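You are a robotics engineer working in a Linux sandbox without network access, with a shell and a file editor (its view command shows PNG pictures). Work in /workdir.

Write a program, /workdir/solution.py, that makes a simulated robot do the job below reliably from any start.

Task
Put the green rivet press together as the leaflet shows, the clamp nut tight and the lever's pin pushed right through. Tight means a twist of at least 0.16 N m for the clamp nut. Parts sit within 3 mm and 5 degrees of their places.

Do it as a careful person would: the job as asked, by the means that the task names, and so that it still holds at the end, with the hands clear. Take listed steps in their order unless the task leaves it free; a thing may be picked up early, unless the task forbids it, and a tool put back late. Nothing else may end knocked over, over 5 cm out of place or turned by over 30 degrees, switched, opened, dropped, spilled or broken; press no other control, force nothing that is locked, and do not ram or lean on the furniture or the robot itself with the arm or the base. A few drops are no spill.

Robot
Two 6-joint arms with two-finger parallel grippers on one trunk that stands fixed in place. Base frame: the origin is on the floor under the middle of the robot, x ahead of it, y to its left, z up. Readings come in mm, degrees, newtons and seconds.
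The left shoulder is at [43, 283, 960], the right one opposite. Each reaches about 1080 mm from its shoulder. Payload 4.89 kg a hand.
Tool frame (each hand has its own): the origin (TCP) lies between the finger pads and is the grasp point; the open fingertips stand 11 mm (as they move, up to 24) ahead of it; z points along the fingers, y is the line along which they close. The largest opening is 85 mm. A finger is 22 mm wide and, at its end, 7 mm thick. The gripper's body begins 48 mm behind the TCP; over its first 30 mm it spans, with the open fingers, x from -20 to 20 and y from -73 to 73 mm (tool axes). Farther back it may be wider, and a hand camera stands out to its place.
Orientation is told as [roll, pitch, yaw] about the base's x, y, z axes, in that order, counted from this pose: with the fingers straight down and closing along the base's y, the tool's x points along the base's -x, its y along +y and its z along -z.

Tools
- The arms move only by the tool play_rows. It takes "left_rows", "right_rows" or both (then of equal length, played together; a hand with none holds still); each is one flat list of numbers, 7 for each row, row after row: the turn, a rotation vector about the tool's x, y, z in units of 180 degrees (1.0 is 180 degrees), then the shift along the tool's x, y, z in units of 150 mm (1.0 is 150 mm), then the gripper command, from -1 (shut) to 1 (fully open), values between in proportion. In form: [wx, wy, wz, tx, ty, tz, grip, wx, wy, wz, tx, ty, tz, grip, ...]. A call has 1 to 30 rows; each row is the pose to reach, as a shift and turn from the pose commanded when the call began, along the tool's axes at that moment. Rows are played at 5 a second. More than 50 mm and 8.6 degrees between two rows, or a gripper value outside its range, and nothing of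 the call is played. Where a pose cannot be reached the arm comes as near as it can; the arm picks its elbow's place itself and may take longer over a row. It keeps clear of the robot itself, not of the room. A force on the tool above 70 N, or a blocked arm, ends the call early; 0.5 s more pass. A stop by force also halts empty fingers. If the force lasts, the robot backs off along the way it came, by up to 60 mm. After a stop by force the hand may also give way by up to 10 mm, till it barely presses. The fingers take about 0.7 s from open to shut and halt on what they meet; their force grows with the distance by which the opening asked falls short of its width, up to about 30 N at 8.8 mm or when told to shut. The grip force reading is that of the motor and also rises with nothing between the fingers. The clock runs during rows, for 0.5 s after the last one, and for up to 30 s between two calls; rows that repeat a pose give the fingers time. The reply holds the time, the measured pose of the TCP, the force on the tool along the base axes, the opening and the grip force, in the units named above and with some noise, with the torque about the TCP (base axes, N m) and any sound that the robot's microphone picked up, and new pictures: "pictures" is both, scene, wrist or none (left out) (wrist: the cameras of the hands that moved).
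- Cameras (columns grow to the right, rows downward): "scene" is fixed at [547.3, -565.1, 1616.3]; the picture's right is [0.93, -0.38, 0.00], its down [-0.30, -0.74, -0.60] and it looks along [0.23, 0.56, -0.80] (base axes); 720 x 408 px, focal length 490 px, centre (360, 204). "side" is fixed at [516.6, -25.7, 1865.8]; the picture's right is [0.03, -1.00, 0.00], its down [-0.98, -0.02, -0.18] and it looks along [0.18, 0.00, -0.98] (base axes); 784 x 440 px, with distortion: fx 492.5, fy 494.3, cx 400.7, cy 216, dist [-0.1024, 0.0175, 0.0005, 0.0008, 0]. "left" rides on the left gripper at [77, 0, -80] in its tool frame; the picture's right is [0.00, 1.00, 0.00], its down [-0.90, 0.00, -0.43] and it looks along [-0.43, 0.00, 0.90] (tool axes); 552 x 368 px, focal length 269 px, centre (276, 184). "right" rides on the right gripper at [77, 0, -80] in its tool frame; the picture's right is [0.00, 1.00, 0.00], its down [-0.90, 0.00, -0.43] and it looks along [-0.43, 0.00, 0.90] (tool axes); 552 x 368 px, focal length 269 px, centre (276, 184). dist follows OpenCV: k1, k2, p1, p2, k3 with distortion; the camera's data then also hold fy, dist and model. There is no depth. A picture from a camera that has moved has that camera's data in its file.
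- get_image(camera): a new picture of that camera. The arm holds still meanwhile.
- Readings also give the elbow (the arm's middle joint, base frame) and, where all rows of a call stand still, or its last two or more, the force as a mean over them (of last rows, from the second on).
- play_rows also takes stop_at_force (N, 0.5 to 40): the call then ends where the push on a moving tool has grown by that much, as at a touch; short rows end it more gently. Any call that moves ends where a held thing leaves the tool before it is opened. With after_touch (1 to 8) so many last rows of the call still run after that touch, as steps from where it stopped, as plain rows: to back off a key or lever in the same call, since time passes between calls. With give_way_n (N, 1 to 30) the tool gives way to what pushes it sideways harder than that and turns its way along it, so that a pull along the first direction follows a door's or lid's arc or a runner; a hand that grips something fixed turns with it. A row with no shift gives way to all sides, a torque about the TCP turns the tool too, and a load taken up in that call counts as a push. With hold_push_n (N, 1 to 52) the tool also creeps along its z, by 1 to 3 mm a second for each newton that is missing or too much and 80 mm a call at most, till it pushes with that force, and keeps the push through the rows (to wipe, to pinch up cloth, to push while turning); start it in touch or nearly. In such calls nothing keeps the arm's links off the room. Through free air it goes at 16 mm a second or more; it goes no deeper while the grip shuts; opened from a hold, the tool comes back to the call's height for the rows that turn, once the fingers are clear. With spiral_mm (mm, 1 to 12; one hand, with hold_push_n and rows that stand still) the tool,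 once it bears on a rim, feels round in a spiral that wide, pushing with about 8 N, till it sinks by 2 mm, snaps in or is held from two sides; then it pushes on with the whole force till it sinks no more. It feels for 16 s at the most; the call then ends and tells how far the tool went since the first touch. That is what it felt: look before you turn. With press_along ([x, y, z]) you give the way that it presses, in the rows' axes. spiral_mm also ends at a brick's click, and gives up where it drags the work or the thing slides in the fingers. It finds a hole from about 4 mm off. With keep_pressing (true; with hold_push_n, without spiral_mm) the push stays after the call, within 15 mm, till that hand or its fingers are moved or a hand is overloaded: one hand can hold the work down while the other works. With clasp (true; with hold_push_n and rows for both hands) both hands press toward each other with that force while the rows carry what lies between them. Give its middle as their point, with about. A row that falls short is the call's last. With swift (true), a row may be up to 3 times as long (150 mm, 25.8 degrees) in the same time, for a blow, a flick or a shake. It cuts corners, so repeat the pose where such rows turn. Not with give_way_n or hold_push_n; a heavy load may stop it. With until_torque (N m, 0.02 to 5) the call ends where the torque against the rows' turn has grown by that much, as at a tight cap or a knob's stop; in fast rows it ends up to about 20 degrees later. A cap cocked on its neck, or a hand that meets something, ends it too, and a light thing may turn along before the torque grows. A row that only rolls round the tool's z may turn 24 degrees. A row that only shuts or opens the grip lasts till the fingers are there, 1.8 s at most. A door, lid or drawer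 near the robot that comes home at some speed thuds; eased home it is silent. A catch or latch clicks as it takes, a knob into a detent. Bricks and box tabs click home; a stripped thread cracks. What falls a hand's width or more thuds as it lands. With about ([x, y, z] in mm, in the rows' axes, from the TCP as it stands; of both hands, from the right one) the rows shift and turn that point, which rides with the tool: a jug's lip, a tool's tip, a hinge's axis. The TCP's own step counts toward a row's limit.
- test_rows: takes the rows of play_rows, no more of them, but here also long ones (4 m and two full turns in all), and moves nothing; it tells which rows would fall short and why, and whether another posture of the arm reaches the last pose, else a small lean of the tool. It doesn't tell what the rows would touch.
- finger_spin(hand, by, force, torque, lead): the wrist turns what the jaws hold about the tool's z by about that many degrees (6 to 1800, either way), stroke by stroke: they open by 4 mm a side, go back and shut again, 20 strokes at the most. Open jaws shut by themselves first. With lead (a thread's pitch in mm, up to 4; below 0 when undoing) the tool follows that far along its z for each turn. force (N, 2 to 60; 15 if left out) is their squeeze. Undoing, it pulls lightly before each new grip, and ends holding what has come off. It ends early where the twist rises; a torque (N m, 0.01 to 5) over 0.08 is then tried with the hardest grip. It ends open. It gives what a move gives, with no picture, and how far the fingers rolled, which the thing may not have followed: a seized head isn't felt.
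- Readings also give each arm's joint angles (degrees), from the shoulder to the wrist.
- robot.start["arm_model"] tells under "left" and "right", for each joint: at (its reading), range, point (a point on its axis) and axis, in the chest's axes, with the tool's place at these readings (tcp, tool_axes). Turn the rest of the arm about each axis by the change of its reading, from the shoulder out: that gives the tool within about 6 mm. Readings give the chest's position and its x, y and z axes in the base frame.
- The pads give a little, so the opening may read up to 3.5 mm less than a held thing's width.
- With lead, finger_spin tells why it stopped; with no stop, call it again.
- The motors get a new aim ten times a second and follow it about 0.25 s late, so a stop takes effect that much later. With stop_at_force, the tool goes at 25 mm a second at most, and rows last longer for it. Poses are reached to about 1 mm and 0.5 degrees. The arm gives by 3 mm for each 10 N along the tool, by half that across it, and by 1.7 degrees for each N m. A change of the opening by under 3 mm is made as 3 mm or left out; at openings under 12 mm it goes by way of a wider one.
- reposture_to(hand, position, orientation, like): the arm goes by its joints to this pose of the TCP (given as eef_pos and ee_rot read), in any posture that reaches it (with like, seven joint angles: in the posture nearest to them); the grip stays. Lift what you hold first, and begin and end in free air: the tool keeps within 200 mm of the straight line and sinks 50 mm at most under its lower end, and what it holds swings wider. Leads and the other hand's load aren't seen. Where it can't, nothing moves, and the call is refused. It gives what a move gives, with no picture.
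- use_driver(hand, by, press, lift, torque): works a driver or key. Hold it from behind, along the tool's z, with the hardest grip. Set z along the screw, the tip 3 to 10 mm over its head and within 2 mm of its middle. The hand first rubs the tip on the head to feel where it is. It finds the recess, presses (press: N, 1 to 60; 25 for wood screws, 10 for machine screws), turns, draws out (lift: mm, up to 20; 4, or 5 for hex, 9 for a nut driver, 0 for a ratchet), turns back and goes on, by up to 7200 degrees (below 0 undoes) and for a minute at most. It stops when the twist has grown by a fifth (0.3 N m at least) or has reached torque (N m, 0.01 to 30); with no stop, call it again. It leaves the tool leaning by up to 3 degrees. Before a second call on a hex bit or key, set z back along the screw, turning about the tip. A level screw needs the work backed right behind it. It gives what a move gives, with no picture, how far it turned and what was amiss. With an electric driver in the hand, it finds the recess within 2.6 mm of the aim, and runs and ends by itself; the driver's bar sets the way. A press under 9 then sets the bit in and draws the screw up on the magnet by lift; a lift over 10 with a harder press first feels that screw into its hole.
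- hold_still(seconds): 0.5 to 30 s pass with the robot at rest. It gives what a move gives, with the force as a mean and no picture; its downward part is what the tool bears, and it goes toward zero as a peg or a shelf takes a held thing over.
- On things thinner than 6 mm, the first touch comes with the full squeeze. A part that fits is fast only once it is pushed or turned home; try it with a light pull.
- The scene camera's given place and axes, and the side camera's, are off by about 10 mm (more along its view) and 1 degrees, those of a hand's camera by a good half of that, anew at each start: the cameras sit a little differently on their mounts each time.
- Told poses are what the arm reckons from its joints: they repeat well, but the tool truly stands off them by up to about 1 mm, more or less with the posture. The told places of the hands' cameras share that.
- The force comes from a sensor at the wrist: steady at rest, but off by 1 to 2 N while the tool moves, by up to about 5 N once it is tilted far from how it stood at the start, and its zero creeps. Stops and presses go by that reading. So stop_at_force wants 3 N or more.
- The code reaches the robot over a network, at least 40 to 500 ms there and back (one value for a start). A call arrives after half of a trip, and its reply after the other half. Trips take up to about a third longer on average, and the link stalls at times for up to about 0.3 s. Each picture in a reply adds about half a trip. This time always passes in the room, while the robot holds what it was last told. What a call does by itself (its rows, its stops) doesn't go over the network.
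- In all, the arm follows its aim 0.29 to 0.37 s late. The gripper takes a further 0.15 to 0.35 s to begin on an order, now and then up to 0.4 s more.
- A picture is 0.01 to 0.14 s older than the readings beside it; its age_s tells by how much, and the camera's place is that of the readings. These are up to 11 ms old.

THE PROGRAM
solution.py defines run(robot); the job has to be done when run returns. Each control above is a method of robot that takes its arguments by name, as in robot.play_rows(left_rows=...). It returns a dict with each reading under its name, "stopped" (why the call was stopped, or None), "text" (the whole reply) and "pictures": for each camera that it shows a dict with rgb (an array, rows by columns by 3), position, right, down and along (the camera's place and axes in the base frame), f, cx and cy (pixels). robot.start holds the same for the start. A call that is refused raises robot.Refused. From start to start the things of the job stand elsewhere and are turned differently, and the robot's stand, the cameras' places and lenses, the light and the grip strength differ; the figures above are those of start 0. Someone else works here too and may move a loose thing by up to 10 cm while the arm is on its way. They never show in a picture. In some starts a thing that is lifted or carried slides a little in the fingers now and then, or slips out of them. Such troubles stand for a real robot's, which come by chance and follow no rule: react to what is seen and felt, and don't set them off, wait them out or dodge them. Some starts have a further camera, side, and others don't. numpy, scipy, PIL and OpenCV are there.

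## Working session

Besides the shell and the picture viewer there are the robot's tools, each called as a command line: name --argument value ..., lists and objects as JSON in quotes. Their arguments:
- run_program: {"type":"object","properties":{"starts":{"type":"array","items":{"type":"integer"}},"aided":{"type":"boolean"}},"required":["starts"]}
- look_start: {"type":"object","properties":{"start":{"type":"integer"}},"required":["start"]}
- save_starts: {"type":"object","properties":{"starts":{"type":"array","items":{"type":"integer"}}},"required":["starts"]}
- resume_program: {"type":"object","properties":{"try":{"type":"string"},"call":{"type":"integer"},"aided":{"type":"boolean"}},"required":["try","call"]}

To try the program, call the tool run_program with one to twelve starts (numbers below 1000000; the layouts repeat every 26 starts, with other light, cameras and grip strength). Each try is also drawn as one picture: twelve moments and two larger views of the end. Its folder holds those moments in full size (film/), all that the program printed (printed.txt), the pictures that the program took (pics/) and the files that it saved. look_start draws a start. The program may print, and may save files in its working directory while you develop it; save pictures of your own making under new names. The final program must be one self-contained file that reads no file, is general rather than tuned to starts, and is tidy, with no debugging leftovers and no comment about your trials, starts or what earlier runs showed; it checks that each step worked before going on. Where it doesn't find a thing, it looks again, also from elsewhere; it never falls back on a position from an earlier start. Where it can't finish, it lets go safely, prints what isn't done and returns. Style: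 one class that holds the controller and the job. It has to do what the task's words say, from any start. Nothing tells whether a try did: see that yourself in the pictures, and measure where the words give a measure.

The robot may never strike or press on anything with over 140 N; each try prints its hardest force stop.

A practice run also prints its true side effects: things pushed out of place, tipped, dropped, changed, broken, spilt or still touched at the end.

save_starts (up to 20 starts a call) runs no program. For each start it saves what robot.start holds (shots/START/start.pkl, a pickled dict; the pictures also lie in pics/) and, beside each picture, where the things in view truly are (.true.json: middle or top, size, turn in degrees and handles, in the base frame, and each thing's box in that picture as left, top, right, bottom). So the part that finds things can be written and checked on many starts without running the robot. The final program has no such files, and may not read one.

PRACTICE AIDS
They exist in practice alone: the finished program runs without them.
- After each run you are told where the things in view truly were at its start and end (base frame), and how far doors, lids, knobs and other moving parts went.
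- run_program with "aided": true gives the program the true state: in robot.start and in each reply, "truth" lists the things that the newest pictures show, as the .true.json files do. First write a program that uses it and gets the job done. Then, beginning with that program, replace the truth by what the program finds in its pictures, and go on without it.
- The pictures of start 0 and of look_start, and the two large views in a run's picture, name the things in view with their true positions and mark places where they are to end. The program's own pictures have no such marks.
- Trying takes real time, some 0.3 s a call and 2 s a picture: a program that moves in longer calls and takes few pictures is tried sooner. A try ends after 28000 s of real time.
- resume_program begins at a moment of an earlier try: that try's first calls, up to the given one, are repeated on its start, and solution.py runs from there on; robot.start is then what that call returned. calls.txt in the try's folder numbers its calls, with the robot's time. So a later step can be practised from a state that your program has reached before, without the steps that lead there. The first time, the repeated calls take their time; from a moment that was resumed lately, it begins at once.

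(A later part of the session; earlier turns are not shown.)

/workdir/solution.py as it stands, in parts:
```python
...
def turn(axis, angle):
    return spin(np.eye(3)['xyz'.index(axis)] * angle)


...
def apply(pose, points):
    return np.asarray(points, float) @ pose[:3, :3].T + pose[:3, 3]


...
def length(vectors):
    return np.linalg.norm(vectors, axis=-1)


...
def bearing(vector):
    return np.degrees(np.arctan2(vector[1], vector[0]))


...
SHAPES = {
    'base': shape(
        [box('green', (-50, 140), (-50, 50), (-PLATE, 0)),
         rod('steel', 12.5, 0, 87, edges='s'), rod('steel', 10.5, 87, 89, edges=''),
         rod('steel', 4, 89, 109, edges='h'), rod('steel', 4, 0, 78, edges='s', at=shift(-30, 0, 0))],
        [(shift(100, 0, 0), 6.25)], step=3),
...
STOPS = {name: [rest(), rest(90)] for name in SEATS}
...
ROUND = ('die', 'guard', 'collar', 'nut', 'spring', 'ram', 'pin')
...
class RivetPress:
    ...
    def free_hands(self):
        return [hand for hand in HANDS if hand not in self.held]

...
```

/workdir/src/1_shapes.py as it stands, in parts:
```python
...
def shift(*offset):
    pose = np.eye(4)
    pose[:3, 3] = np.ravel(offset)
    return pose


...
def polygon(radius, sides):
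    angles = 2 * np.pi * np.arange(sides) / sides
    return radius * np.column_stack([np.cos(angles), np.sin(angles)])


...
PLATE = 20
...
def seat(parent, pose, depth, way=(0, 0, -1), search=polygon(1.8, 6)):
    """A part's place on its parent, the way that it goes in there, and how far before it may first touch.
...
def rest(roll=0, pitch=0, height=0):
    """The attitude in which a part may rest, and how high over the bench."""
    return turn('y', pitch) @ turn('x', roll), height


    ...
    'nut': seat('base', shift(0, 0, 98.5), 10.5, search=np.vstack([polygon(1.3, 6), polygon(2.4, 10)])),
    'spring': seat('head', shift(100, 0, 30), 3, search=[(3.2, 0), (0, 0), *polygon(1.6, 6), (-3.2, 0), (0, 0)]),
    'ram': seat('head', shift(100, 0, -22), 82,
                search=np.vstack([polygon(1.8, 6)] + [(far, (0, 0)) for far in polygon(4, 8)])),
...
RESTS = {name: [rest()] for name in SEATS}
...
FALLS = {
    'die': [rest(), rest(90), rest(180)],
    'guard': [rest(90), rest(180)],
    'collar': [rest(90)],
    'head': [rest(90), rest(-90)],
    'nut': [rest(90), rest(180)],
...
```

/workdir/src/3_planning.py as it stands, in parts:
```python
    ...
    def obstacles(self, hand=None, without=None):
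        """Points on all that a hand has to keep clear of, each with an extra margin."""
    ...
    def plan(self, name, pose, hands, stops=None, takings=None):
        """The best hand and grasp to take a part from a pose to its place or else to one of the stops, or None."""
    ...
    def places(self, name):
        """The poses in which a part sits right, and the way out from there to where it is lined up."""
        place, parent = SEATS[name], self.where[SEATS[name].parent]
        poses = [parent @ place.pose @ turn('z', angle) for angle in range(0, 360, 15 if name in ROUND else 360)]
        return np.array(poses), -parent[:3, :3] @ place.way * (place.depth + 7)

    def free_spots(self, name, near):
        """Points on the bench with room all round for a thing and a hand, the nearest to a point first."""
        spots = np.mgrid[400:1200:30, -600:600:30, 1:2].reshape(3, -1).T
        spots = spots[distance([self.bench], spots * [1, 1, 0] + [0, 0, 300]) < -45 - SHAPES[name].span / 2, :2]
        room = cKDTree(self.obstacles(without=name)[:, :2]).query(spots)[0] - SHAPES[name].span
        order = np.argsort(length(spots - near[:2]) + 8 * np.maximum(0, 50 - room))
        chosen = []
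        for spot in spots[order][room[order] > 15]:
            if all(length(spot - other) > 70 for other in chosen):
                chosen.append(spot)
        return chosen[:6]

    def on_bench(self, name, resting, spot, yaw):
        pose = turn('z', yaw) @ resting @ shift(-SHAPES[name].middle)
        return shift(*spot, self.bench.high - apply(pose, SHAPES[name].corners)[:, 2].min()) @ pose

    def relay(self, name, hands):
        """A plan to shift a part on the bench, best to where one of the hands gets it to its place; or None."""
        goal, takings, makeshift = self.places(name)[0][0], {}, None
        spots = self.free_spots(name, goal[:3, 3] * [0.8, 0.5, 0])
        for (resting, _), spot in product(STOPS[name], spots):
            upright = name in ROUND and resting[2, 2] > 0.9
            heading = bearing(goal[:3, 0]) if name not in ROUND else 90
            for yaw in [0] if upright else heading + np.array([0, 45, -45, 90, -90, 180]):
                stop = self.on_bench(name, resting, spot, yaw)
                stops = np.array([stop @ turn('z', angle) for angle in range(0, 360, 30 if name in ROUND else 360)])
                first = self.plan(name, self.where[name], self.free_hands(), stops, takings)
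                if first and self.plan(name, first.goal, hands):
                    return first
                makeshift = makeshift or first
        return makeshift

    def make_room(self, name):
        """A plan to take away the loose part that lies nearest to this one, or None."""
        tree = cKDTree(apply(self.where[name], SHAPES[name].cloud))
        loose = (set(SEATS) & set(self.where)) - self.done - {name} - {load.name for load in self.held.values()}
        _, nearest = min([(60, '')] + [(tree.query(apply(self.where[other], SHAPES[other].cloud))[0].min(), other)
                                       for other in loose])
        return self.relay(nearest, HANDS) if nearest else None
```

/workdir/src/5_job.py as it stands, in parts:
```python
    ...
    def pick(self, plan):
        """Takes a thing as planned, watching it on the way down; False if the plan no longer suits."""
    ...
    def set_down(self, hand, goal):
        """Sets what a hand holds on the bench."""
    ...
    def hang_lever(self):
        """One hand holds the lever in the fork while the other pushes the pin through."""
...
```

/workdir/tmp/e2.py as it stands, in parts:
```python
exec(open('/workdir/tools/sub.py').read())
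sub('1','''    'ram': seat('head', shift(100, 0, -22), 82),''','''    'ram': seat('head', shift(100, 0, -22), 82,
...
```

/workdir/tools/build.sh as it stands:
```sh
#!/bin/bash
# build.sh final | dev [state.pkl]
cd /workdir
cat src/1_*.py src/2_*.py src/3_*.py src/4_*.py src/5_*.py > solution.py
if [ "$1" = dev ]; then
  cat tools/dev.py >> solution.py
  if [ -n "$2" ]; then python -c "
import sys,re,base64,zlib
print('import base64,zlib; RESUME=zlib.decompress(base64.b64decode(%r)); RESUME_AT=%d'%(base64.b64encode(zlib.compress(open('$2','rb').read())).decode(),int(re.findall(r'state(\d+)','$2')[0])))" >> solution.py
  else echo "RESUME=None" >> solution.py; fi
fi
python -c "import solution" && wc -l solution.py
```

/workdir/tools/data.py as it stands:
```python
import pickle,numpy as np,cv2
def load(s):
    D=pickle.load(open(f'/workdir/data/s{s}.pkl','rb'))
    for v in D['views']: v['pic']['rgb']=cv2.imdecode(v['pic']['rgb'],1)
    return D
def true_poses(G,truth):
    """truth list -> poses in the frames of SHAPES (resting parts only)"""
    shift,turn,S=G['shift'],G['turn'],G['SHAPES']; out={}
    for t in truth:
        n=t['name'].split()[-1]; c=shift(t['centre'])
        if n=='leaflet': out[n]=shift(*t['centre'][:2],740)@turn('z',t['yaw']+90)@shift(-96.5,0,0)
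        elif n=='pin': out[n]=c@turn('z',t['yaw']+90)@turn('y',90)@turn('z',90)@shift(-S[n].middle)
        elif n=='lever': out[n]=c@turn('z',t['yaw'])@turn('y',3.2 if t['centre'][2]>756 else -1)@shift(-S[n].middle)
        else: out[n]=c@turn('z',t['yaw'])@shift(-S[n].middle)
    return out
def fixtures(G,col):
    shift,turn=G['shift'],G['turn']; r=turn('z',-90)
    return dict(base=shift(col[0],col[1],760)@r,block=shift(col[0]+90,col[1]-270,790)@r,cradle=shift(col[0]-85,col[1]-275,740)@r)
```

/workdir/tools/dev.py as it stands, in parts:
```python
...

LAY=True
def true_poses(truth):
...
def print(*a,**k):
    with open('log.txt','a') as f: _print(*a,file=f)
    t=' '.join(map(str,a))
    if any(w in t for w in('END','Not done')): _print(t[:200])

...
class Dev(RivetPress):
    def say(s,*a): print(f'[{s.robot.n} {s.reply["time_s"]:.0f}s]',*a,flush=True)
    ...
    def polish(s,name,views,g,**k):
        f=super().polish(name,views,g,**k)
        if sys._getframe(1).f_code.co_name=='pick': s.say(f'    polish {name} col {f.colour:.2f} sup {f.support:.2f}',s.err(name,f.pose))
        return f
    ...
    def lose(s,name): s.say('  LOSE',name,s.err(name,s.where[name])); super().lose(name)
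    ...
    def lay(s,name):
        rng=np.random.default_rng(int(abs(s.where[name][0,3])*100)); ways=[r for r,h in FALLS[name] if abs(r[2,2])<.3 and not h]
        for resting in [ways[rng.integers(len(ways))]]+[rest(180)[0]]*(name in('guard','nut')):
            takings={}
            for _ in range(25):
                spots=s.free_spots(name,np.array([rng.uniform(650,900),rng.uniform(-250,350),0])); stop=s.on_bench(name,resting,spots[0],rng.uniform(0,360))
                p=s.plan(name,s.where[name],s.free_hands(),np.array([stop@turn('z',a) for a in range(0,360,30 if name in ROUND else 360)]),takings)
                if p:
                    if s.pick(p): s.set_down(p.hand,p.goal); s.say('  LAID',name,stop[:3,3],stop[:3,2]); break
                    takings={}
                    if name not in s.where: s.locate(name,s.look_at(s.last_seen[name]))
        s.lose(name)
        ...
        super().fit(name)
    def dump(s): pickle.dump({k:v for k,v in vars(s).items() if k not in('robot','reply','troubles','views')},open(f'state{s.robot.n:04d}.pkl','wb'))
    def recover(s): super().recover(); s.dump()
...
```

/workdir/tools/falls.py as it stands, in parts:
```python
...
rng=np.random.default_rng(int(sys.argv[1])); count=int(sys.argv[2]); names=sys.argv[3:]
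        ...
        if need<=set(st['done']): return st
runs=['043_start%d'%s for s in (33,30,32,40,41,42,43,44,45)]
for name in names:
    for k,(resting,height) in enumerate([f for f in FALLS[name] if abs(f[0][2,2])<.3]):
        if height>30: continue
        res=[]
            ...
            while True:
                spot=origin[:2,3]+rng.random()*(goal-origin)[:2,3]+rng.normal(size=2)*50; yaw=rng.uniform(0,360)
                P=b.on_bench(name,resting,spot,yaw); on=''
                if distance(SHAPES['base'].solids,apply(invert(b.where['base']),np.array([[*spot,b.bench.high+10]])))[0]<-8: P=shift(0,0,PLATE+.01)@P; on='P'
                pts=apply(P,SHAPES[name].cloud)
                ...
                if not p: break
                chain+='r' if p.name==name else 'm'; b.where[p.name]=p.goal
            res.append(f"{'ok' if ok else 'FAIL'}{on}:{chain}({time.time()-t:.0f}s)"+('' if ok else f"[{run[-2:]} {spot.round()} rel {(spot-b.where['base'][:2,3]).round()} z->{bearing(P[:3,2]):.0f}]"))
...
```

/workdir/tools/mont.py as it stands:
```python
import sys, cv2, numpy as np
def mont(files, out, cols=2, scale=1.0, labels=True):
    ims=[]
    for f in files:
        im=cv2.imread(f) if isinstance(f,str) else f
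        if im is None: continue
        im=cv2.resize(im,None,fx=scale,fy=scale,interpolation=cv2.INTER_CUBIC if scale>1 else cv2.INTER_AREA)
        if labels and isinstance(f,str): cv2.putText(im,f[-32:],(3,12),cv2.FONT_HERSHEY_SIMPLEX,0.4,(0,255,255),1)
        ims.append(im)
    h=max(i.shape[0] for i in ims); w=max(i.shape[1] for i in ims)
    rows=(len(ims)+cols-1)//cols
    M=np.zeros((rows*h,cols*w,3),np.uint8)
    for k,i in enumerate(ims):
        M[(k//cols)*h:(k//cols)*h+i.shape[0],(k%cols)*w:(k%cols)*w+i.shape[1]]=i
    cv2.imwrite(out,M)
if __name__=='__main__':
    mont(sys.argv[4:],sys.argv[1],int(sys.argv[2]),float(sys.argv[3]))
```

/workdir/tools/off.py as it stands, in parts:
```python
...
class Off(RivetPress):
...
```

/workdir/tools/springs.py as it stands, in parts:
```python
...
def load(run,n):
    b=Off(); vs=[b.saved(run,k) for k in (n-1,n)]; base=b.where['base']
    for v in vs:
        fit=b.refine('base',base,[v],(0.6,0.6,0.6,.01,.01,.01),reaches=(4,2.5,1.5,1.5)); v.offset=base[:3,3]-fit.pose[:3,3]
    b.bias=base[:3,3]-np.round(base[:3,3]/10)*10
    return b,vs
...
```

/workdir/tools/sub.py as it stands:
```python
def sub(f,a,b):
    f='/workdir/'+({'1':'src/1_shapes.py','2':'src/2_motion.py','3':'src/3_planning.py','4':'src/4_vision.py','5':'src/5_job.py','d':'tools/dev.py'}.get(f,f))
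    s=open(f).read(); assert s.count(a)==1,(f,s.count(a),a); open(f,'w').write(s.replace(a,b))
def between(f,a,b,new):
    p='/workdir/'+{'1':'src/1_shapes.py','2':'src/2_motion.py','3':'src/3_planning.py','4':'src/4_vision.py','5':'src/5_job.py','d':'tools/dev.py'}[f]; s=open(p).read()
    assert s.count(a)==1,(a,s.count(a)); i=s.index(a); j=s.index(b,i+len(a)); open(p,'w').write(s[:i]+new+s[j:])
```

```bash
cd /workdir && export OMP_NUM_THREADS=1 OPENBLAS_NUM_THREADS=1 && python - <<'E'
s=open('tools/falls.py').read()
s=s.replace("enumerate([f for f in FALLS[name] if abs(f[0][2,2])<.3])","enumerate(RESTS[name][:1])")
s=s.replace("spot=origin[:2,3]+rng.random()*(goal-origin)[:2,3]+rng.normal(size=2)*50;","spot=np.array([rng.uniform(620,1000),rng.uniform(-450,480)]);")
s=s.replace("runs=['043_start%d'%s for s in (33,30,32,40,41,42,43,44,45)]","runs=['043_start%d'%s for s in (33,30,32,40,41,42,43,44,45)]+['047_start60']*3")
s=s.replace("P=shift(0,0,PLATE+.01)@P; on='P'","continue")
open('tools/anywhere.py','w').write(s)
E
cat tools/off.py | head -20; (timeout 550 python tools/anywhere.py 1 40 lever > /tmp/l.txt 2>&1 &) ; timeout 550 python tools/anywhere.py 2 40 pin; cat /tmp/l.txt
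```

```text
"""offline harness"""
import sys,time,pickle,glob; sys.path.insert(0,'/workdir/tools')
from data import *
from mont import mont
exec(''.join(open(f).read() for f in sorted(glob.glob('/workdir/src/[1-5]_*.py'))))
np.set_printoptions(precision=1, suppress=True, linewidth=200)
class Off(RivetPress):
    def __init__(self):
        self.bench_colour={}; self.where={}; self.mount_error={h:np.eye(4) for h in HANDS}; self.robot=self; self.held={}; self.done=[]; self.handled=set(); self.mishaps=dict.fromkeys(SEATS,0); self.last_seen={}
        a=np.radians(25.5); M=shift(77.6,0,-80.1); M[:3,:3]=[[0,-np.cos(a),-np.sin(a)],[1,0,0],[0,-np.sin(a),np.cos(a)]]
        self.mount={h:M for h in HANDS}; self.shoulder={'left':np.array([60,420,960.]),'right':np.array([60,-420,960.])}
        self.aim={h:shift(self.shoulder[h]+[460,0,100])@attitude(0) for h in HANDS}; self.cur={'gap':85}; self.opening=dict.fromkeys(HANDS,85)
    def get_image(self,camera): return {'pictures':{camera:self.cur['pic']}}
    def tool(self,h): return self.cur['tools'][h] if 'tools' in self.cur else shift(0,0,3000)
    def gap(self,h): return self.cur['gaps'][h] if 'gaps' in self.cur else self.cur['gap']
    def view(self,v):
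        self.cur=v; w=self.look(v['h']); w.rgb=v['pic']['rgb']; w.truth=v.get('truth'); w.tag=v.get('tag'); return w
    def saved(self,run,n,state=True):
        f=f'/workdir/runs/{run}/view{n:04d}.pkl'; v=pickle.load(open(f,'rb')); v['h']=v['hand']; v['pic']['rgb']=cv2.imdecode(v['pic']['rgb'],1)
        if state:
pin [90.  0.  0.] ok:(1s) ok:(1s) ok:r(5s) ok:(1s) ok:(1s) ok:r(3s) ok:(1s) ok:r(3s) ok:r(3s) ok:r(3s) ok:(1s) ok:r(3s) ok:r(2s) ok:r(2s) ok:r(2s) ok:(1s) ok:r(2s) ok:(1s) ok:(1s) ok:(0s) ok:(1s) ok:(0s) ok:r(3s) ok:r(3s) ok:(0s) ok:(1s) ok:(0s) ok:r(3s) ok:r(3s) ok:(1s) ok:r(3s) ok:(1s) ok:(1s) ok:(1s) ok:(1s) ok:r(4s) ok:r(3s) ok:r(4s) ok:(1s) ok:(1s)
```

```bash
cd /workdir && for i in $(seq 1 56); do [ -s /tmp/l.txt ] && break; sleep 10; done; cat /tmp/l.txt; pgrep -f anywhere
```

```text
lever [ 0. -1.  0.] ok:rr(5s) ok:r(2s) FAIL:(3s)[60 [ 905. -189.] rel [ 115. -388.] z->-5] FAIL:(1s)[30 [993. 444.] rel [152. 394.] z->81] ok:r(0s) ok:(0s) FAIL:rrrrrr(58s)[60 [693. 296.] rel [-97.  97.] z->-111] FAIL:rrrrrr(52s)[60 [651. 345.] rel [-139.  146.] z->130] FAIL:rrrrrr(51s)[60 [ 799. -195.] rel [   9. -394.] z->-177] FAIL:rrrrrr(50s)[60 [865. 220.] rel [75. 21.] z->121] ok:(0s) ok:r(0s) ok:r(0s) ok:r(2s) ok:r(0s) ok:r(0s) ok:(0s) ok:(0s) ok:r(0s) ok:r(1s) ok:(0s) ok:(0s) FAIL:(1s)[60 [987. -76.] rel [ 196. -275.] z->-74] ok:(0s) ok:r(0s) FAIL:rrrrrr(55s)[60 [770. 425.] rel [-20. 226.] z->-108] ok:(0s) FAIL:rrrrrr(52s)[60 [700. 392.] rel [-91. 193.] z->-174] FAIL:rrrrrr(48s)[60 [1000. -206.] rel [ 209. -405.] z->126] ok:r(0s) ok:(0s) ok:r(0s) ok:r(1s) ok:r(1s) ok:(0s) ok:(0s) ok:(0s) ok:r(1s) ok:r(0s) ok:(0s)
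```

```bash
cd /workdir && export OMP_NUM_THREADS=1 OPENBLAS_NUM_THREADS=1 && cat > /tmp/t2.py <<'E'
exec(open('/workdir/tools/off.py').read())
for run,f in (('047_start60','state0745'),):
    b=Off(); vars(b).update(pickle.load(open(f'/workdir/runs/{run}/{f}.pkl','rb')))
    print(b.bench.outline,b.shoulder)
    goal=b.places('lever')[0][0]
    print(b.free_spots('lever',goal[:3,3]*[.8,.5,0]))
    print(b.free_spots('lever',np.array([630,-75,0])))
    print(b.free_spots('lever',np.array([630,-400,0])))
for f in sorted(glob.glob('/workdir/runs/04[3-7]*/')):
    st=pickle.load(open(sorted(glob.glob(f+'state*.pkl'))[-1],'rb')); o=st['bench'].outline
    print(f[-12:],st['where']['base'][:2,3],o.min(0),o.max(0))
E
python /tmp/t2.py
```

```text
[[ 570.  790.]
 [ 570. -490.]
 [1280. -490.]
 [1280.  790.]] {'left': array([ 60.1, 419.9, 960.2]), 'right': array([  60.1, -420.1,  960.2])}
[array([700, 420]), array([790, 420]), array([880, 420]), array([700, 510]), array([790, 510]), array([970, 420])]
[array([ 910, -360]), array([ 970, -300]), array([1030, -360]), array([700, 420]), array([790, 420]), array([1120, -330])]
[array([ 910, -360]), array([1000, -360]), array([1090, -360]), array([ 970, -270]), array([1150, -300]), array([700, 420])]
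043_start26/ [790.   99.9] [ 570. -590.] [1280.  690.]
043_start30/ [840.5  49.9] [ 630. -640.] [1330.  650.]
043_start32/ [790.2  49.9] [ 570. -640.] [1280.  640.]
043_start33/ [790.8  99.3] [ 580. -590.] [1280.  690.]
043_start40/ [789.4   0.7] [ 570. -690.] [1280.  600.]
043_start41/ [790.6  99.7] [ 580. -590.] [1280.  690.]
043_start42/ [789.9 100.4] [ 570. -590.] [1280.  700.]
043_start43/ [789.8  50.2] [ 580. -640.] [1280.  640.]
043_start44/ [789.8   0.1] [ 580. -690.] [1280.  600.]
043_start45/ [839.9 149.3] [ 610. -550.] [1330.  750.]
044_start26/ [790.   99.9] [ 570. -590.] [1280.  690.]
045_start52/ [789.4 100.4] [ 570. -590.] [1280.  690.]
045_start53/ [839.2  50.9] [ 620. -640.] [1330.  650.]
045_start54/ [790.3 100.5] [ 570. -590.] [1280.  690.]
045_start55/ [790.4 200.1] [ 570. -490.] [1280.  790.]
045_start56/ [840.2  50.3] [ 630. -640.] [1330.  650.]
045_start57/ [790.5   0.3] [ 580. -690.] [1280.  600.]
046_start54/ [790.4 100.5] [ 570. -590.] [1280.  690.]
046_start55/ [790.3 200.1] [ 570. -490.] [1280.  790.]
046_start58/ [789.7  51.2] [ 570. -640.] [1280.  650.]
046_start59/ [790.3 100. ] [ 580. -590.] [1280.  690.]
047_start59/ [790.4  99.9] [ 580. -590.] [1280.  690.]
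047_start60/ [790.2 199. ] [ 570. -490.] [1280.  790.]
047_start61/ [789.7  49.4] [ 580. -640.] [1280.  650.]
047_start62/ [790.1 149.8] [ 481.1 -556.2] [1291.5  751.2]
```

```bash
cd /workdir && export OMP_NUM_THREADS=1 OPENBLAS_NUM_THREADS=1 && grep -n "own = apply" src/3_planning.py && grep -n "free_spots\|on_bench" src/*.py tools/*.py | cut -c1-140 && cp -r src /tmp/src_before && python - <<'E'
s=open('/workdir/src/3_planning.py').read()
a=s.index("    def free_spots("); b=s.index("    def make_room(")
new='''    def on_bench(self, name, resting, spot, yaw):
        pose = turn('z', yaw) @ resting @ shift(-SHAPES[name].middle)
        return shift(*spot, self.bench.high - apply(pose, SHAPES[name].corners)[:, 2].min()) @ pose

    def free_spots(self, name, resting, yaw, near):
        """Points on the bench with room all round for a thing that rests so, the nearest to a point first."""
        spots = np.mgrid[400:1200:30, -600:600:30].reshape(2, -1).T
        footprint = apply(self.on_bench(name, resting, (0, 0), yaw), SHAPES[name].cloud)[:, :2]
        covered = spots[:, None] + np.unique(footprint.round(-1), axis=0)
        inward = ((self.bench.outline - covered[:, :, None]) * self.bench.normals).sum(-1).min((1, 2))
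        room = np.minimum(cKDTree(self.obstacles(without=name)[:, :2]).query(covered)[0].min(1), inward - 20)
        order = np.argsort(length(spots - near) + 8 * np.maximum(0, 60 - room))
        chosen = []
        for spot in spots[order][room[order] > 25]:
            if all(length(spot - other) > 90 for other in chosen):
                chosen.append(spot)
        return chosen[:7]

    def relay(self, name, hands):
        """A plan to shift a part on the bench, best to where one of the hands gets it to its place; or None."""
        goal, takings, makeshift = self.places(name)[0][0], {}, None
        near = 0.8 * goal[0, 3], (goal[1, 3] + np.mean([self.shoulder[hand][1] for hand in hands]) / 2) / 2
        yaws = (90 if name in ROUND else bearing(goal[:3, 0])) + np.array([0, 45, -45, 90, -90, 180])
        for resting, _ in STOPS[name]:
            for yaw in [0] if name in ROUND and resting[2, 2] > 0.9 else yaws:
                for spot in self.free_spots(name, resting, yaw, near):
                    stop = self.on_bench(name, resting, spot, yaw)
                    stops = [stop @ turn('z', angle) for angle in range(0, 360, 30 if name in ROUND else 360)]
                    first = self.plan(name, self.where[name], self.free_hands(), np.array(stops), takings)
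                    if first and self.plan(name, first.goal, hands):
                        return first
                    makeshift = makeshift or first
        return makeshift

'''
open('/workdir/src/3_planning.py','w').write(s[:a]+new+s[b:])
s=open('/workdir/tools/anywhere.py').read()
s=s.replace("chain+='r' if p.name==name else 'm';","chain+=('r' if p.name==name else 'm')+'%s%d,%d,%d'%(p.hand[0].upper(),*apply(p.goal,SHAPES[p.name].middle)[:2],bearing(p.goal[:3,0 if p.name not in ROUND else 2]));")
open('/workdir/tools/anywhere.py','w').write(s)
E
tools/build.sh final; awk 'length>120' solution.py; rm -f /tmp/l.txt; (timeout 500 python tools/anywhere.py 1 40 lever > /tmp/l.txt 2>&1 &) ; timeout 500 python tools/anywhere.py 2 40 pin; sleep 20; cat /tmp/l.txt
```

```text
70:        own = apply(invert(grasp.grip), SHAPES[grasp.name].cloud)
src/3_planning.py:114:    def free_spots(self, name, near):
src/3_planning.py:126:    def on_bench(self, name, resting, spot, yaw):
src/3_planning.py:133:        spots = self.free_spots(name, goal[:3, 3] * [0.8, 0.5, 0])
src/3_planning.py:138:                stop = self.on_bench(name, resting, spot, yaw)
tools/anywhere.py:22:                P=b.on_bench(name,resting,spot,yaw); on=''
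tools/anywhere.py:34:                    Q=b.where[name]; b.where[name]=b.on_bench(name,RESTS[name][0][0],apply(Q,SHAPES[name].middle)[:2],b
tools/dev.py:122:                spots=s.free_spots(name,np.array([rng.uniform(650,900),rng.uniform(-250,350),0])); stop=s.on_bench(name,res
tools/falls.py:22:                P=b.on_bench(name,resting,spot,yaw); on=''
tools/falls.py:34:                    Q=b.where[name]; b.where[name]=b.on_bench(name,RESTS[name][0][0],apply(Q,SHAPES[name].middle)[:2],bear
1624 solution.py
pin [90.  0.  0.] ok:(1s) ok:(1s) ok:rL700,330,0(6s) ok:(1s) ok:(1s) ok:rL760,180,0(3s) ok:(1s) ok:rL700,180,0(3s) ok:rR700,210,0(3s) ok:rL700,210,0(4s) ok:(1s) ok:rR700,330,0(6s) ok:rL760,180,0(4s) ok:rR760,180,0(2s) ok:rR700,210,0(2s) ok:(1s) ok:rR670,180,0(3s) ok:(1s) ok:(1s) ok:(0s) ok:(1s) ok:(1s) ok:rR730,270,0(5s) ok:rL700,210,0(3s) ok:(1s) ok:(1s) ok:(0s) ok:rR700,210,0(3s) ok:rR700,210,0(3s) ok:(1s) ok:rR700,210,0(3s) ok:(1s) ok:(1s) ok:(1s) ok:(1s) ok:rL700,120,0(5s) ok:rR700,210,0(3s) ok:rL730,270,0(5s) ok:(1s) ok:(1s)
lever [ 0. -1.  0.] ok:rR670,60,-90(0s) ok:rR670,0,-89(2s) ok:rR640,-30,-90(1s) FAIL:(2s)[30 [993. 444.] rel [152. 394.] z->81] ok:rL670,-30,-90(0s) ok:(0s) ok:rL640,-30,-90(1s) ok:rL640,-30,-90(1s) ok:rR640,-30,-90(1s) ok:rL640,-30,-90(2s) ok:(0s) ok:rL670,-30,-90(1s) ok:rL670,-30,-90(1s) ok:rR670,0,-90(2s) ok:rL670,0,-89(1s) ok:rL670,-30,-90(1s) ok:(0s) ok:(0s) ok:rL670,0,-90(0s) ok:rL670,-30,-90(1s) ok:(0s) ok:(0s) FAIL:(2s)[60 [987. -76.] rel [ 196. -275.] z->-74] ok:(0s) ok:rL730,0,-90(1s) ok:rL640,-30,-90(1s) ok:(0s) ok:rL640,-30,-90(0s) ok:rR640,-30,-90(1s) ok:rL670,-30,-90(1s) ok:(0s) ok:rL670,60,-90(0s) ok:rR670,0,-90(0s) ok:rL700,90,-90(1s) ok:(0s) ok:(0s) ok:(0s) ok:rL700,90,-90(1s) ok:rL670,0,-90(0s) ok:(0s)
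```

```bash
cd /workdir && export OMP_NUM_THREADS=1 OPENBLAS_NUM_THREADS=1 && sed "s#/workdir/src/#/tmp/src_before/#" tools/off.py > /tmp/off_old.py && sed "s#/workdir/tools/off.py#/tmp/off_old.py#" tools/falls.py > /tmp/falls_old.py && (timeout 560 python /tmp/falls_old.py 5 8 die collar spring ram head nut guard > /tmp/old.txt 2>&1 &) ; timeout 560 python tools/falls.py 5 8 die collar spring ram head nut guard > /tmp/new.txt 2>&1; sleep 5; echo OLD; cat /tmp/old.txt; echo NEW; cat /tmp/new.txt
```

```text
OLD
die [90.  0.  0.] okP:r(20s) FAIL:rrrrrr(63s)[44 [ 818. -244.] rel [  28. -244.] z->-72] FAIL:rrrrrr(33s)[30 [ 810. -157.] rel [ -31. -207.] z->-99] ok:mrr(54s) ok:r(20s) FAIL:(2s)[43 [ 894. -168.] rel [ 104. -218.] z->-8] ok:r(20s) ok:mrr(38s)
collar [90.  0.  0.] ok:rr(17s) ok:r(11s) okP:r(10s) ok:r(10s) ok:r(11s) ok:rr(14s) ok:r(10s) ok:r(10s)
spring [90.  0.  0.] ok:rr(14s) FAILP:(3s)[45 [803.  91.] rel [-37. -58.] z->126] ok:r(5s) ok:rr(13s) ok:rr(11s) ok:r(4s) ok:rr(9s) ok:rr(13s)
ram [85.  0.  0.] ok:(0s) ok:r(1s) ok:r(1s) ok:(1s) ok:(0s) ok:r(2s) ok:r(2s) ok:r(2s)
head [90.  0.  0.] ok:r(0s) ok:rr(3s) ok:r(0s) ok:r(0s) ok:rr(2s) ok:r(0s) ok:r(0s) ok:rr(2s)
head [-90.  -0.  -0.] ok:r(0s) ok:r(1s) FAILP:(1s)[45 [852. 147.] rel [12. -2.] z->116] ok:rr(2s) ok:r(1s) ok:rr(2s) ok:r(0s) ok:r(0s)
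nut [90.  0.  0.] ok:r(1s) ok:(0s) FAILP:(2s)[32 [812.  11.] rel [ 22. -38.] z->-63] ok:r(1s) ok:r(1s) ok:(0s) ok:(0s) ok:r(2s)
guard [90.  0.  0.] ok:r(2s) ok:(0s) ok:(1s) ok:mr(2s) ok:(1s) ok:r(3s) okP:r(3s) ok:r(1s)
NEW
die [90.  0.  0.] okP:r(22s) ok:rr(34s) FAIL:rrrrrr(62s)[30 [ 810. -157.] rel [ -31. -207.] z->-99] FAIL:mrrrrr(66s)[45 [762.  28.] rel [ -78. -122.] z->87] ok:r(24s) FAIL:(2s)[43 [ 894. -168.] rel [ 104. -218.] z->-8] ok:r(20s) FAIL:mrrrrr(56s)[45 [869. -88.] rel [  29. -237.] z->27]
collar [90.  0.  0.] ok:rr(18s) ok:r(11s) okP:r(10s) ok:r(10s) ok:r(11s) ok:rr(20s) ok:r(10s) ok:r(9s)
spring [90.  0.  0.] ok:rr(22s) FAILP:(4s)[45 [803.  91.] rel [-37. -58.] z->126] ok:r(5s) ok:rr(13s) ok:rr(15s) ok:r(8s) ok:rr(9s) ok:rr(16s)
ram [85.  0.  0.] ok:(0s) ok:r(1s) ok:r(1s) ok:(1s) ok:(0s) ok:r(1s) ok:r(2s) ok:r(1s)
head [90.  0.  0.] ok:r(1s) ok:rr(5s) ok:r(1s) ok:r(1s) ok:rr(5s) ok:r(1s) ok:r(1s) ok:rr(5s)
head [-90.  -0.  -0.] ok:r(1s) ok:r(1s) FAILP:(3s)[45 [852. 147.] rel [12. -2.] z->116] ok:rr(4s) ok:r(1s) ok:rr(4s) ok:r(1s) ok:r(1s)
nut [90.  0.  0.] ok:r(1s) ok:(0s) FAILP:(2s)[32 [812.  11.] rel [ 22. -38.] z->-63] ok:r(1s) ok:r(1s) ok:(0s) ok:(0s) ok:r(1s)
guard [90.  0.  0.] ok:r(2s) ok:(1s) ok:(1s) ok:mr(3s) ok:(1s) ok:r(4s) okP:r(5s) ok:r(3s)
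```

```bash
cd /workdir && export OMP_NUM_THREADS=1 OPENBLAS_NUM_THREADS=1 && python - <<'E'
s=open('/workdir/src/3_planning.py').read()
a=s.index("    def relay("); b=s.index("    def make_room(")
new='''    def relay(self, name, hands):
        """A plan to shift a part on the bench, or None.

        It goes to where one of the hands gets it to its place or, failing that, to where it can be righted."""
        goal, proper, free = self.places(name)[0][0], STOPS[name][0][0], self.free_hands()
        near = 0.8 * goal[0, 3], goal[1, 3] / 2 + np.mean([self.shoulder[hand][1] for hand in hands]) / 4
        yaws = (90 if name in ROUND else bearing(goal[:3, 0])) + np.array([0, 45, -45, 90, -90, 180])
        twirls = np.array([turn('z', angle) for angle in range(0, 360, 30 if name in ROUND else 360)])
        takings, makeshift = {}, None
        for resting, _ in STOPS[name]:
            for yaw in [0] if name in ROUND and resting[2, 2] > 0.9 else yaws:
                for spot in self.free_spots(name, resting, yaw, near):
                    stops, righted = (self.on_bench(name, way, spot, yaw) @ twirls for way in (resting, proper))
                    first = self.plan(name, self.where[name], free, stops, takings)
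                    if first and (self.plan(name, first.goal, hands)
                                  or (resting is not proper and self.plan(name, first.goal, free, righted))):
                        return first
                    makeshift = makeshift or first
        return makeshift

'''
open('/workdir/src/3_planning.py','w').write(s[:a]+new+s[b:])
E
tools/build.sh final; awk 'length>120' solution.py
(timeout 560 python tools/falls.py 6 16 die spring > /tmp/old.txt 2>&1 &) ; timeout 560 python tools/falls.py 5 8 die collar spring ram head nut guard > /tmp/new.txt 2>&1; sleep 5; cat /tmp/new.txt; echo MORE; cat /tmp/old.txt
```

```text
1628 solution.py
die [90.  0.  0.] okP:r(21s) ok:rr(24s) ok:rr(25s) ok:mrr(44s) ok:r(25s) FAIL:(2s)[43 [ 894. -168.] rel [ 104. -218.] z->-8] ok:r(21s) ok:mrr(26s)
collar [90.  0.  0.] ok:rr(12s) ok:r(11s) okP:r(10s) ok:r(10s) ok:r(10s) ok:rr(11s) ok:r(10s) ok:r(9s)
spring [90.  0.  0.] ok:rr(7s) FAILP:(3s)[45 [803.  91.] rel [-37. -58.] z->126] ok:r(5s) ok:rr(7s) ok:rr(6s) ok:r(8s) ok:rr(6s) ok:rr(6s)
ram [85.  0.  0.] ok:(0s) ok:r(1s) ok:r(1s) ok:(1s) ok:(0s) ok:r(1s) ok:r(2s) ok:r(1s)
head [90.  0.  0.] ok:r(1s) ok:rr(2s) ok:r(1s) ok:r(1s) ok:rr(2s) ok:r(1s) ok:r(1s) ok:rr(3s)
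head [-90.  -0.  -0.] ok:r(1s) ok:r(1s) FAILP:(4s)[45 [852. 147.] rel [12. -2.] z->116] ok:rr(3s) ok:r(1s) ok:rr(3s) ok:r(1s) ok:r(1s)
nut [90.  0.  0.] ok:r(1s) ok:(0s) FAILP:(2s)[32 [812.  11.] rel [ 22. -38.] z->-63] ok:r(1s) ok:r(1s) ok:(0s) ok:(0s) ok:r(1s)
guard [90.  0.  0.] ok:r(2s) ok:(1s) ok:(1s) ok:mr(3s) ok:(1s) ok:r(4s) okP:r(5s) ok:r(3s)
MORE
die [90.  0.  0.] ok:rr(24s) ok:r(20s) FAIL:(2s)[43 [ 892. -159.] rel [ 102. -209.] z->89] ok:r(23s) ok:mrr(35s) okP:r(23s) ok:rr(24s) okP:rr(26s) okP:r(21s) ok:rr(24s) ok:rr(25s) ok:rr(20s) ok:rr(22s) ok:rr(23s) ok:r(19s) okP:rr(21s)
```

```bash
cd /workdir && pkill -f falls.py; python - <<'E'
s=open('/workdir/tools/dev.py').read()
old="spots=s.free_spots(name,np.array([rng.uniform(650,900),rng.uniform(-250,350),0])); stop=s.on_bench(name,resting,spots[0],rng.uniform(0,360))"
assert old in s
s=s.replace(old,"yaw=rng.uniform(0,360); spots=s.free_spots(name,resting,yaw,(rng.uniform(680,900),rng.uniform(-250,350))); stop=s.on_bench(name,resting,spots[0],yaw)").replace("LAY=True","LAY=False")
s=s.replace("""s.say(f'    polish {name} col {f.colour:.2f} sup {f.support:.2f}',""","""s.say(f'    polish {name} col {f.colour:.2f} sup {f.support:.2f} roll {f.pose[2,1]:.2f}',""")
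open('/workdir/tools/dev.py','w').write(s)
E
tools/build.sh dev
```

```text
1778 solution.py
```

run_program --starts '[20,63]' --aided true

```text
start 20: the program ran to its end; ended at 1296 s after 530 calls; force stops 0; side effects: none; picture: runs/049_start20/film.png
truly, at the start (base frame, mm): brass rivet die middle [930.0, -170.0, 793.0], turned -90.0 degrees; die guard middle [924.0, 103.0, 749.0], turned -167.0 degrees; column collar middle [742.0, -17.0, 770.0], turned -169.0 degrees; press head middle [879.0, 480.0, 786.0], turned -43.0 degrees; return spring middle [729.0, 53.0, 755.0], turned -61.0 degrees; press ram middle [727.0, -73.0, 787.0], turned -109.0 degrees; press lever middle [772.0, -253.0, 751.0], turned -180.0 degrees; pivot pin middle [790.0, -351.0, 748.0], turned -82.0 degrees; clamp nut middle [856.0, 259.0, 748.0], turned -142.0 degrees
truly, at the end (base frame, mm): brass rivet die middle [840.0, 0.0, 763.0], turned -45.0 degrees; die guard middle [840.0, 1.0, 769.0], turned 164.0 degrees; column collar middle [840.0, 100.0, 790.0], turned -170.0 degrees; press head middle [840.0, 61.0, 866.0], turned -90.0 degrees; return spring middle [840.0, 0.0, 864.0], turned 29.0 degrees; press ram middle [841.0, 0.0, 844.0], turned -63.0 degrees; press lever middle [840.0, -67.0, 897.0], turned -90.0 degrees; pivot pin middle [830.0, 36.0, 901.0], turned -90.0 degrees; clamp nut middle [840.0, 100.0, 858.0], turned 171.0 degrees
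[530 1296s] END cpu 161

start 63: the program ran to its end; ended at 1595 s after 602 calls; force stops 0; side effects: none; picture: runs/049_start63/film.png
truly, at the start (base frame, mm): brass rivet die middle [880.0, -170.0, 793.0], turned -90.0 degrees; die guard middle [660.0, 248.0, 749.0], turned -60.0 degrees; column collar middle [682.0, 160.0, 770.0], turned 116.0 degrees; press head middle [944.0, 191.0, 786.0], turned 146.0 degrees; return spring middle [996.0, -35.0, 755.0], turned -146.0 degrees; press ram middle [889.0, -49.0, 787.0], turned -125.0 degrees; press lever middle [706.0, -104.0, 751.0], turned -33.0 degrees; pivot pin middle [778.0, -359.0, 748.0], turned -95.0 degrees; clamp nut middle [810.0, 297.0, 748.0], turned -108.0 degrees
truly, at the end (base frame, mm): brass rivet die middle [790.0, 0.0, 763.0], turned -135.0 degrees; die guard middle [790.0, 1.0, 769.0], turned -75.0 degrees; column collar middle [790.0, 99.0, 790.0], turned 57.0 degrees; press head middle [790.0, 61.0, 866.0], turned -90.0 degrees; return spring middle [789.0, -1.0, 864.0], turned -118.0 degrees; press ram middle [789.0, 0.0, 844.0], turned -80.0 degrees; press lever middle [789.0, -67.0, 898.0], turned -90.0 degrees; pivot pin middle [779.0, 36.0, 901.0], turned -89.0 degrees; clamp nut middle [790.0, 100.0, 858.0], turned -156.0 degrees
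[602 1595s] END cpu 225
```

```bash
cd /workdir && grep -E "lever|ROLL|TROUBLE" runs/049_start20/log.txt | cut -c1-170 | head -24; echo; sed -n '/STEP fit spring/,/STEP fit ram/p' runs/049_start63/log.txt | cut -c1-200; echo; grep -h "push spring" runs/04[3-9]*/log.txt | cut -c1-140
```

```text
[68 158s]   find lever [ 772.9 -252.7  750.6] up 1.0 views 9 col 0.84 sup 0.89 err [ 0.9  0.3 -0.4] 9s
[74 185s]   find lever [ 772.8 -252.8  750.6] up 1.0 views 10 col 0.88 sup 0.89 err [ 0.8  0.2 -0.4] 11s
[422 1075s] STEP fit lever cpu 144
[422 1075s]   plan lever right cost 4.4 open 28 w 10 pick [ 778.4 -252.8  770.8] yaw 0 lean 20 -> [840.1 -58.9 927.6] yaw 90 lean 17 0s
[462 1160s]   plan lever right cost 4.4 open 28 w 10 pick [ 778.4 -252.8  770.8] yaw 0 lean 20 -> [840.1 -58.9 927.6] yaw 90 lean 17 0s
[470 1176s]     polish lever col 0.33 sup 0.76 roll 0.04 err [ 1.1 -0.3 -0.2] true [772.0, -253.0, 751.0] yaw -180 tilt 1
[473 1181s]     polish lever col 0.28 sup 0.74 roll 0.02 err [ 0.4 -0.3  0.5] true [772.0, -253.0, 751.0] yaw -180 tilt 1
[479 1192s]     hold lever gap 9.9 F 44.0 shift [ 0.7  0.  -0.7] turn [0.  0.5 0.1] sup 0.67  err [ 0.4 -0.5  0.3] true [772.0, -253.0, 796.0] yaw -180 tilt 1
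[485 1209s]   ACROSS lever [820.4, 20.1, 975.7] [-0.1, -55.3, -29.8] 8s
[487 1209s]     hold lever gap 9.9 F 43.5 shift [0.1 0.2 0.5] turn [0.  0.1 0.1] sup 0.69  err [ 0.9  0.1 -0.1] true [839.0, -93.0, 914.0] yaw -90 tilt 4
[488 1213s]     correct lever 1.83 [0.7 0.  0.1] [0.2 0.1 0.5]
[490 1213s]     hold lever gap 9.9 F 43.1 shift [ 0.1  0.  -0. ] turn [-0.  -0.1  0. ] sup 0.72  err [ 0.   0.  -0.9] true [840.0, -93.0, 915.0] yaw -90 tilt 4
[491 1217s]     correct lever 0.72 [ 0.6 -0.1 -0.3] [ 0.1  0.1 -0.1]
[493 1222s]     hold lever gap 9.9 F 43.1 shift [ 0.3 -0.1 -0.6] turn [ 0.   0.7 -0.1] sup 0.73  err [ 0.1 -0.6 -0.1] true [841.0, -65.0, 908.0] yaw -90 tilt 4
[493 1222s]   push lever  -0.5 [0.4, -0.6, -2.2]
[513 1261s]     hold lever gap 9.9 F 43.9 shift [-0.2 -0.  -0.6] turn [ 0.  -0.1  0. ] sup 0.68  err [ 0.3 -0.2  0.3] true [842.0, -65.0, 907.0] yaw -91 tilt 4
[516 1265s]     hold lever gap 9.9 F 43.7 shift [-0.2 -0.   0.2] turn [ 0. -0.  0.] sup 0.73  err [0.5 1.  0.3] true [840.0, -66.0, 907.0] yaw -90 tilt 4
[519 1268s]     hold lever gap 9.9 F 43.9 shift [ 0.2 -0.  -0.3] turn [ 0. -0. -0.] sup 0.76  err [ 0.9  0.3 -0.1] true [839.0, -65.0, 908.0] yaw -90 tilt 4
[524 1277s]   sits lever True [ 0.3 -0.4 -0.1] sup 0.78 col 0.43 views 2 worth 0.32 least 0.00 err [0.6 1.3 0.5] true [840.0, -67.0, 897.0] yaw -90 tilt 3

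[346 1019s] STEP fit spring cpu 174
[346 1019s]   plan spring right cost 4.1 open 40 w 22 pick [988.7 -42.  776.4] yaw 45 lean 30 -> [786.8  -8.7 885.9] yaw 74 lean 31 1s
[354 1041s]     polish spring col 0.62 sup 0.76 roll 0.00 err [ 0.   0.2 -0.6] true [996.0, -35.0, 755.0] yaw -146 tilt 0
[357 1047s]     polish spring col 0.65 sup 0.72 roll 0.00 err [ 2.2  2.  -0.6] true [996.0, -35.0, 755.0] yaw -146 tilt 0
[364 1059s]     hold spring gap 21.8 F 35.3 shift [ 0.8 -0.2 -0. ] turn [-0.  0.  0.] sup 0.65  err [ 1.6  2.  -1.1] true [996.0, -36.0, 800.0] yaw -147 tilt 0
[370 1077s]   ACROSS spring [712.3, 76.1, 959.9] [0.0, -55.0, -45.1] 9s
[371 1077s]     anchor right [-0.3  0.5 -0.1]
[372 1077s]     anchor left [ 0.1 -0.2  0.8]
[372 1077s]     head [-0.7  0.7 60.6] [-0.1  0.6 -0.9] sup 0.74 err [-0.4  0.6 -0. ] true [790.0, 61.0, 866.0] yaw -91 tilt 1
[372 1077s]     hold spring gap 21.8 F 35.8 shift [ 0.5 -0.2  0.3] turn [ 0. -0. -0.] sup 0.59  err [ 0.   3.4 -0.7] true [789.0, -3.0, 874.0] yaw -118 tilt 1
[373 1080s]     correct spring 0.88 [-0.4  0.3  0.7] [-0.3 -0.2 -0. ]
[393 1116s]     anchor right [-0.1  0.5 -0.3]
[394 1116s]     anchor left [ 0.1 -0.3  0.8]
[394 1116s]     head [-0.6  0.7 60.6] [-0.1  0.6 -0.8] sup 0.74 err [-0.3  0.6 -0. ] true [790.0, 61.0, 866.0] yaw -91 tilt 1
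[394 1116s]     hold spring gap 21.8 F 35.6 shift [-0.4  0.4 -1.7] turn [ 0.  0. -0.] sup 0.69  err [-0.3  2.6  0.8] true [789.0, -1.0, 864.0] yaw -118 tilt 1
[394 1116s]   push spring PECKS 2.5 2.3 2.3 2.2 2.3 2.3 -0.7 [-0.7, 0.3, 4.4]
[400 1132s]     anchor right [ 0.   0.5 -0.2]
[400 1132s]     head [-0.4  0.6 60.2] [-0.1  0.3 -0.7] sup 0.66 err [-0.4  0.5 -0.2] true [790.0, 61.0, 866.0] yaw -91 tilt 1
[400 1132s]   sits spring True [-0.2  0.5  0.1] sup 0.78 col 0.59 views 1 worth 0.42 least 0.00 err [-0.2  2.1  0.4] true [789.0, -1.0, 864.0] yaw -118 tilt 1
[415 1166s]   find spring [788.1  -0.8 864.7] up 1.0 views 3 col 0.62 sup 0.74 err [-0.9  0.2  0.7] 14s
[415 1166s]   sits spring True [-0.7 -1.2  0.1] sup 0.73 col 0.62 views 3 worth 0.39 least 0.00 err [-0.7  0.3  0.3] true [789.0, -1.0, 864.0] yaw -118 tilt 1
[416 1182s] STEP fit ram cpu 193

[372 961s]   push spring PECKS 0.3 3.2 0.1 [-0.1, 0.1, 0.2]
[381 999s]   push spring PECKS 0.6 3.3 0.3 [0.3, 1.0, -0.1]
[374 947s]   push spring PECKS -0.2 2.8 -0.1 [0.4, -0.5, -0.4]
[398 1073s]   push spring PECKS -0.2 2.6 -0.3 [0.9, -0.7, 1.1]
[378 901s]   push spring PECKS 0.3 2.9 2.5 0.1 [-0.3, 1.1, 0.8]
[388 984s]   push spring PECKS 0.5 3.5 0.5 [-0.1, 0.3, 1.0]
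[389 1033s]   push spring PECKS 0.1 0.0 3.1 0.2 [1.5, -0.5, 0.0]
[465 1161s]   push spring PECKS -0.6 -0.7 -0.6 -0.5 -0.5 -0.5 2.5 2.3 2.6 2.5 -0.3 [1.2, 0.8, 0.9]
[395 1121s]   push spring PECKS 1.0 3.8 1.1 [-0.5, 0.5, 0.5]
[494 1202s]   push spring PECKS -0.2 2.9 -0.1 [-0.2, -0.7, 1.8]
[587 1712s]   push spring PECKS -0.3 -0.4 2.5 -0.5 [-0.2, -1.2, 4.0]
[744 1957s]   push spring PECKS 4.7 4.5 4.8 4.6 4.7 5.2 5.5 4.6 4.9 5.3 4.5 [-2.2, 1.0, -0.3]
[831 2100s]   push spring PECKS 2.7 3.4 2.8 2.9 3.0 2.7 2.9 2.6 4.9 5.9 2.8 [-2.5, 0.5, 0.0]
[505 1352s]   push spring PECKS 1.7 4.8 1.6 [-0.6, -0.5, 2.2]
[526 1496s]   push spring PECKS 0.3 3.3 0.0 [1.3, -1.1, 4.7]
[568 1513s]   push spring PECKS 0.3 3.2 -0.0 [-1.6, -1.4, 3.4]
[628 1502s]   push spring PECKS -1.8 0.1 0.1 3.2 3.2 3.1 3.3 2.7 3.0 3.0 0.0 [-0.3, 0.0, 1.9]
[703 1810s]   push spring PECKS -0.5 2.3 -0.5 [-0.1, 1.0, 3.8]
[610 1486s]   push spring PECKS -1.3 -1.5 -1.4 -1.2 -1.6 1.5 1.5 0.9 1.3 1.5 1.1 [2.5, -0.7, 3.0]
[677 1591s]   push spring PECKS 0.5 1.3 0.7 1.4 1.4 1.3 1.1 1.0 0.7 1.4 -1.5 [2.5, -0.2, 5.6]
[648 1581s]   push spring PECKS -0.2 2.8 -0.1 [1.0, -0.5, 1.3]
[663 1637s]   push spring PECKS 1.1 4.2 1.5 [-0.7, 0.0, 0.9]
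[653 1523s]   push spring PECKS -0.2 -0.3 -0.2 2.8 2.9 2.9 2.9 2.6 2.7 2.8 2.7 [0.3, -0.4, -1.5]
[679 1565s]   push spring PECKS -0.4 2.6 -0.3 [-0.6, 0.3, -1.4]
[662 1554s]   push spring PECKS 0.8 3.8 3.9 1.0 [0.0, -0.1, -0.5]
[369 932s]   push spring PECKS 1.0 3.9 1.1 [0.2, 0.1, 1.5]
[394 1116s]   push spring PECKS 2.5 2.3 2.3 2.2 2.3 2.3 -0.7 [-0.7, 0.3, 4.4]
```

```bash
cd /workdir && grep -E "polish lever|ROLL|RELAY" runs/049_start63/log.txt | cut -c1-170; python - <<'E'
exec(open('/workdir/tools/sub.py').read())
sub('1',"""    'spring': seat('head', shift(100, 0, 30), 3, search=[(3.2, 0), (0, 0), *polygon(1.6, 6), (-3.2, 0), (0, 0)]),""",
"""    'spring': seat('head', shift(100, 0, 30), 3,
                   search=[(3.2, 0), (0, 0), *polygon(1.6, 6), (0, 0), *polygon(3.2, 8), (0, 0)]),""")
s=open('/workdir/tools/dev.py').read()
s=s.replace("    def dump(s):","""    def hang_lever(s):
        laid=vars(s).setdefault('laid',set())
        if LAY and 'lever' not in laid:
            laid.add('lever'); resting=rest(12 if s.where['base'][0,3]>815 else -11,-1.1)[0]
            for spot in s.free_spots('lever',resting,-90,(700,-100)):
                p=s.plan('lever',s.where['lever'],s.free_hands(),np.array([s.on_bench('lever',resting,spot,-90)]))
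                if p and s.pick(p): s.set_down(p.hand,p.goal); s.say('  LAID lever',spot); s.lose('lever'); break
                if 'lever' not in s.where: break
        super().hang_lever()
    def dump(s):""").replace("LAY=False","LAY=True")
open('/workdir/tools/dev.py','w').write(s)
E
tools/build.sh dev
```

```text
[451 1264s]   RELAY lever left cost 3.6 open 28 w 10 pick [662.1 -76.4 772.1] yaw -33 lean 10 -> [670.6 111.5 771.5] yaw -91 lean 10 2s
[460 1288s]     polish lever col 0.75 sup 0.72 roll 0.02 err [0.2 0.1 0.4] true [706.0, -104.0, 751.0] yaw -33 tilt 1
[464 1296s]     polish lever col 0.35 sup 0.67 roll 0.02 err [0.1 0.1 0.4] true [706.0, -104.0, 751.0] yaw -33 tilt 1
[477 1325s]   RELAY pin right cost 3.3 open 36 w 18 pick [ 754.6 -357.2  769.4] yaw -7 lean 15 -> [707.2 240.  769.5] yaw 0 lean 15 2s
[528 1447s]     polish lever col 0.41 sup 0.71 roll -0.17 err [-0.7  0.3  0. ] true [672.0, 60.0, 751.0] yaw -91 tilt 9
[532 1453s]     polish lever col 0.41 sup 0.76 roll -0.16 err [-0.8  0.3  0. ] true [672.0, 60.0, 751.0] yaw -91 tilt 9
[535 1458s]     polish lever col 0.40 sup 0.74 roll -0.17 err [-0.7 -0.2  0.2] true [672.0, 60.0, 751.0] yaw -91 tilt 9
1788 solution.py
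```

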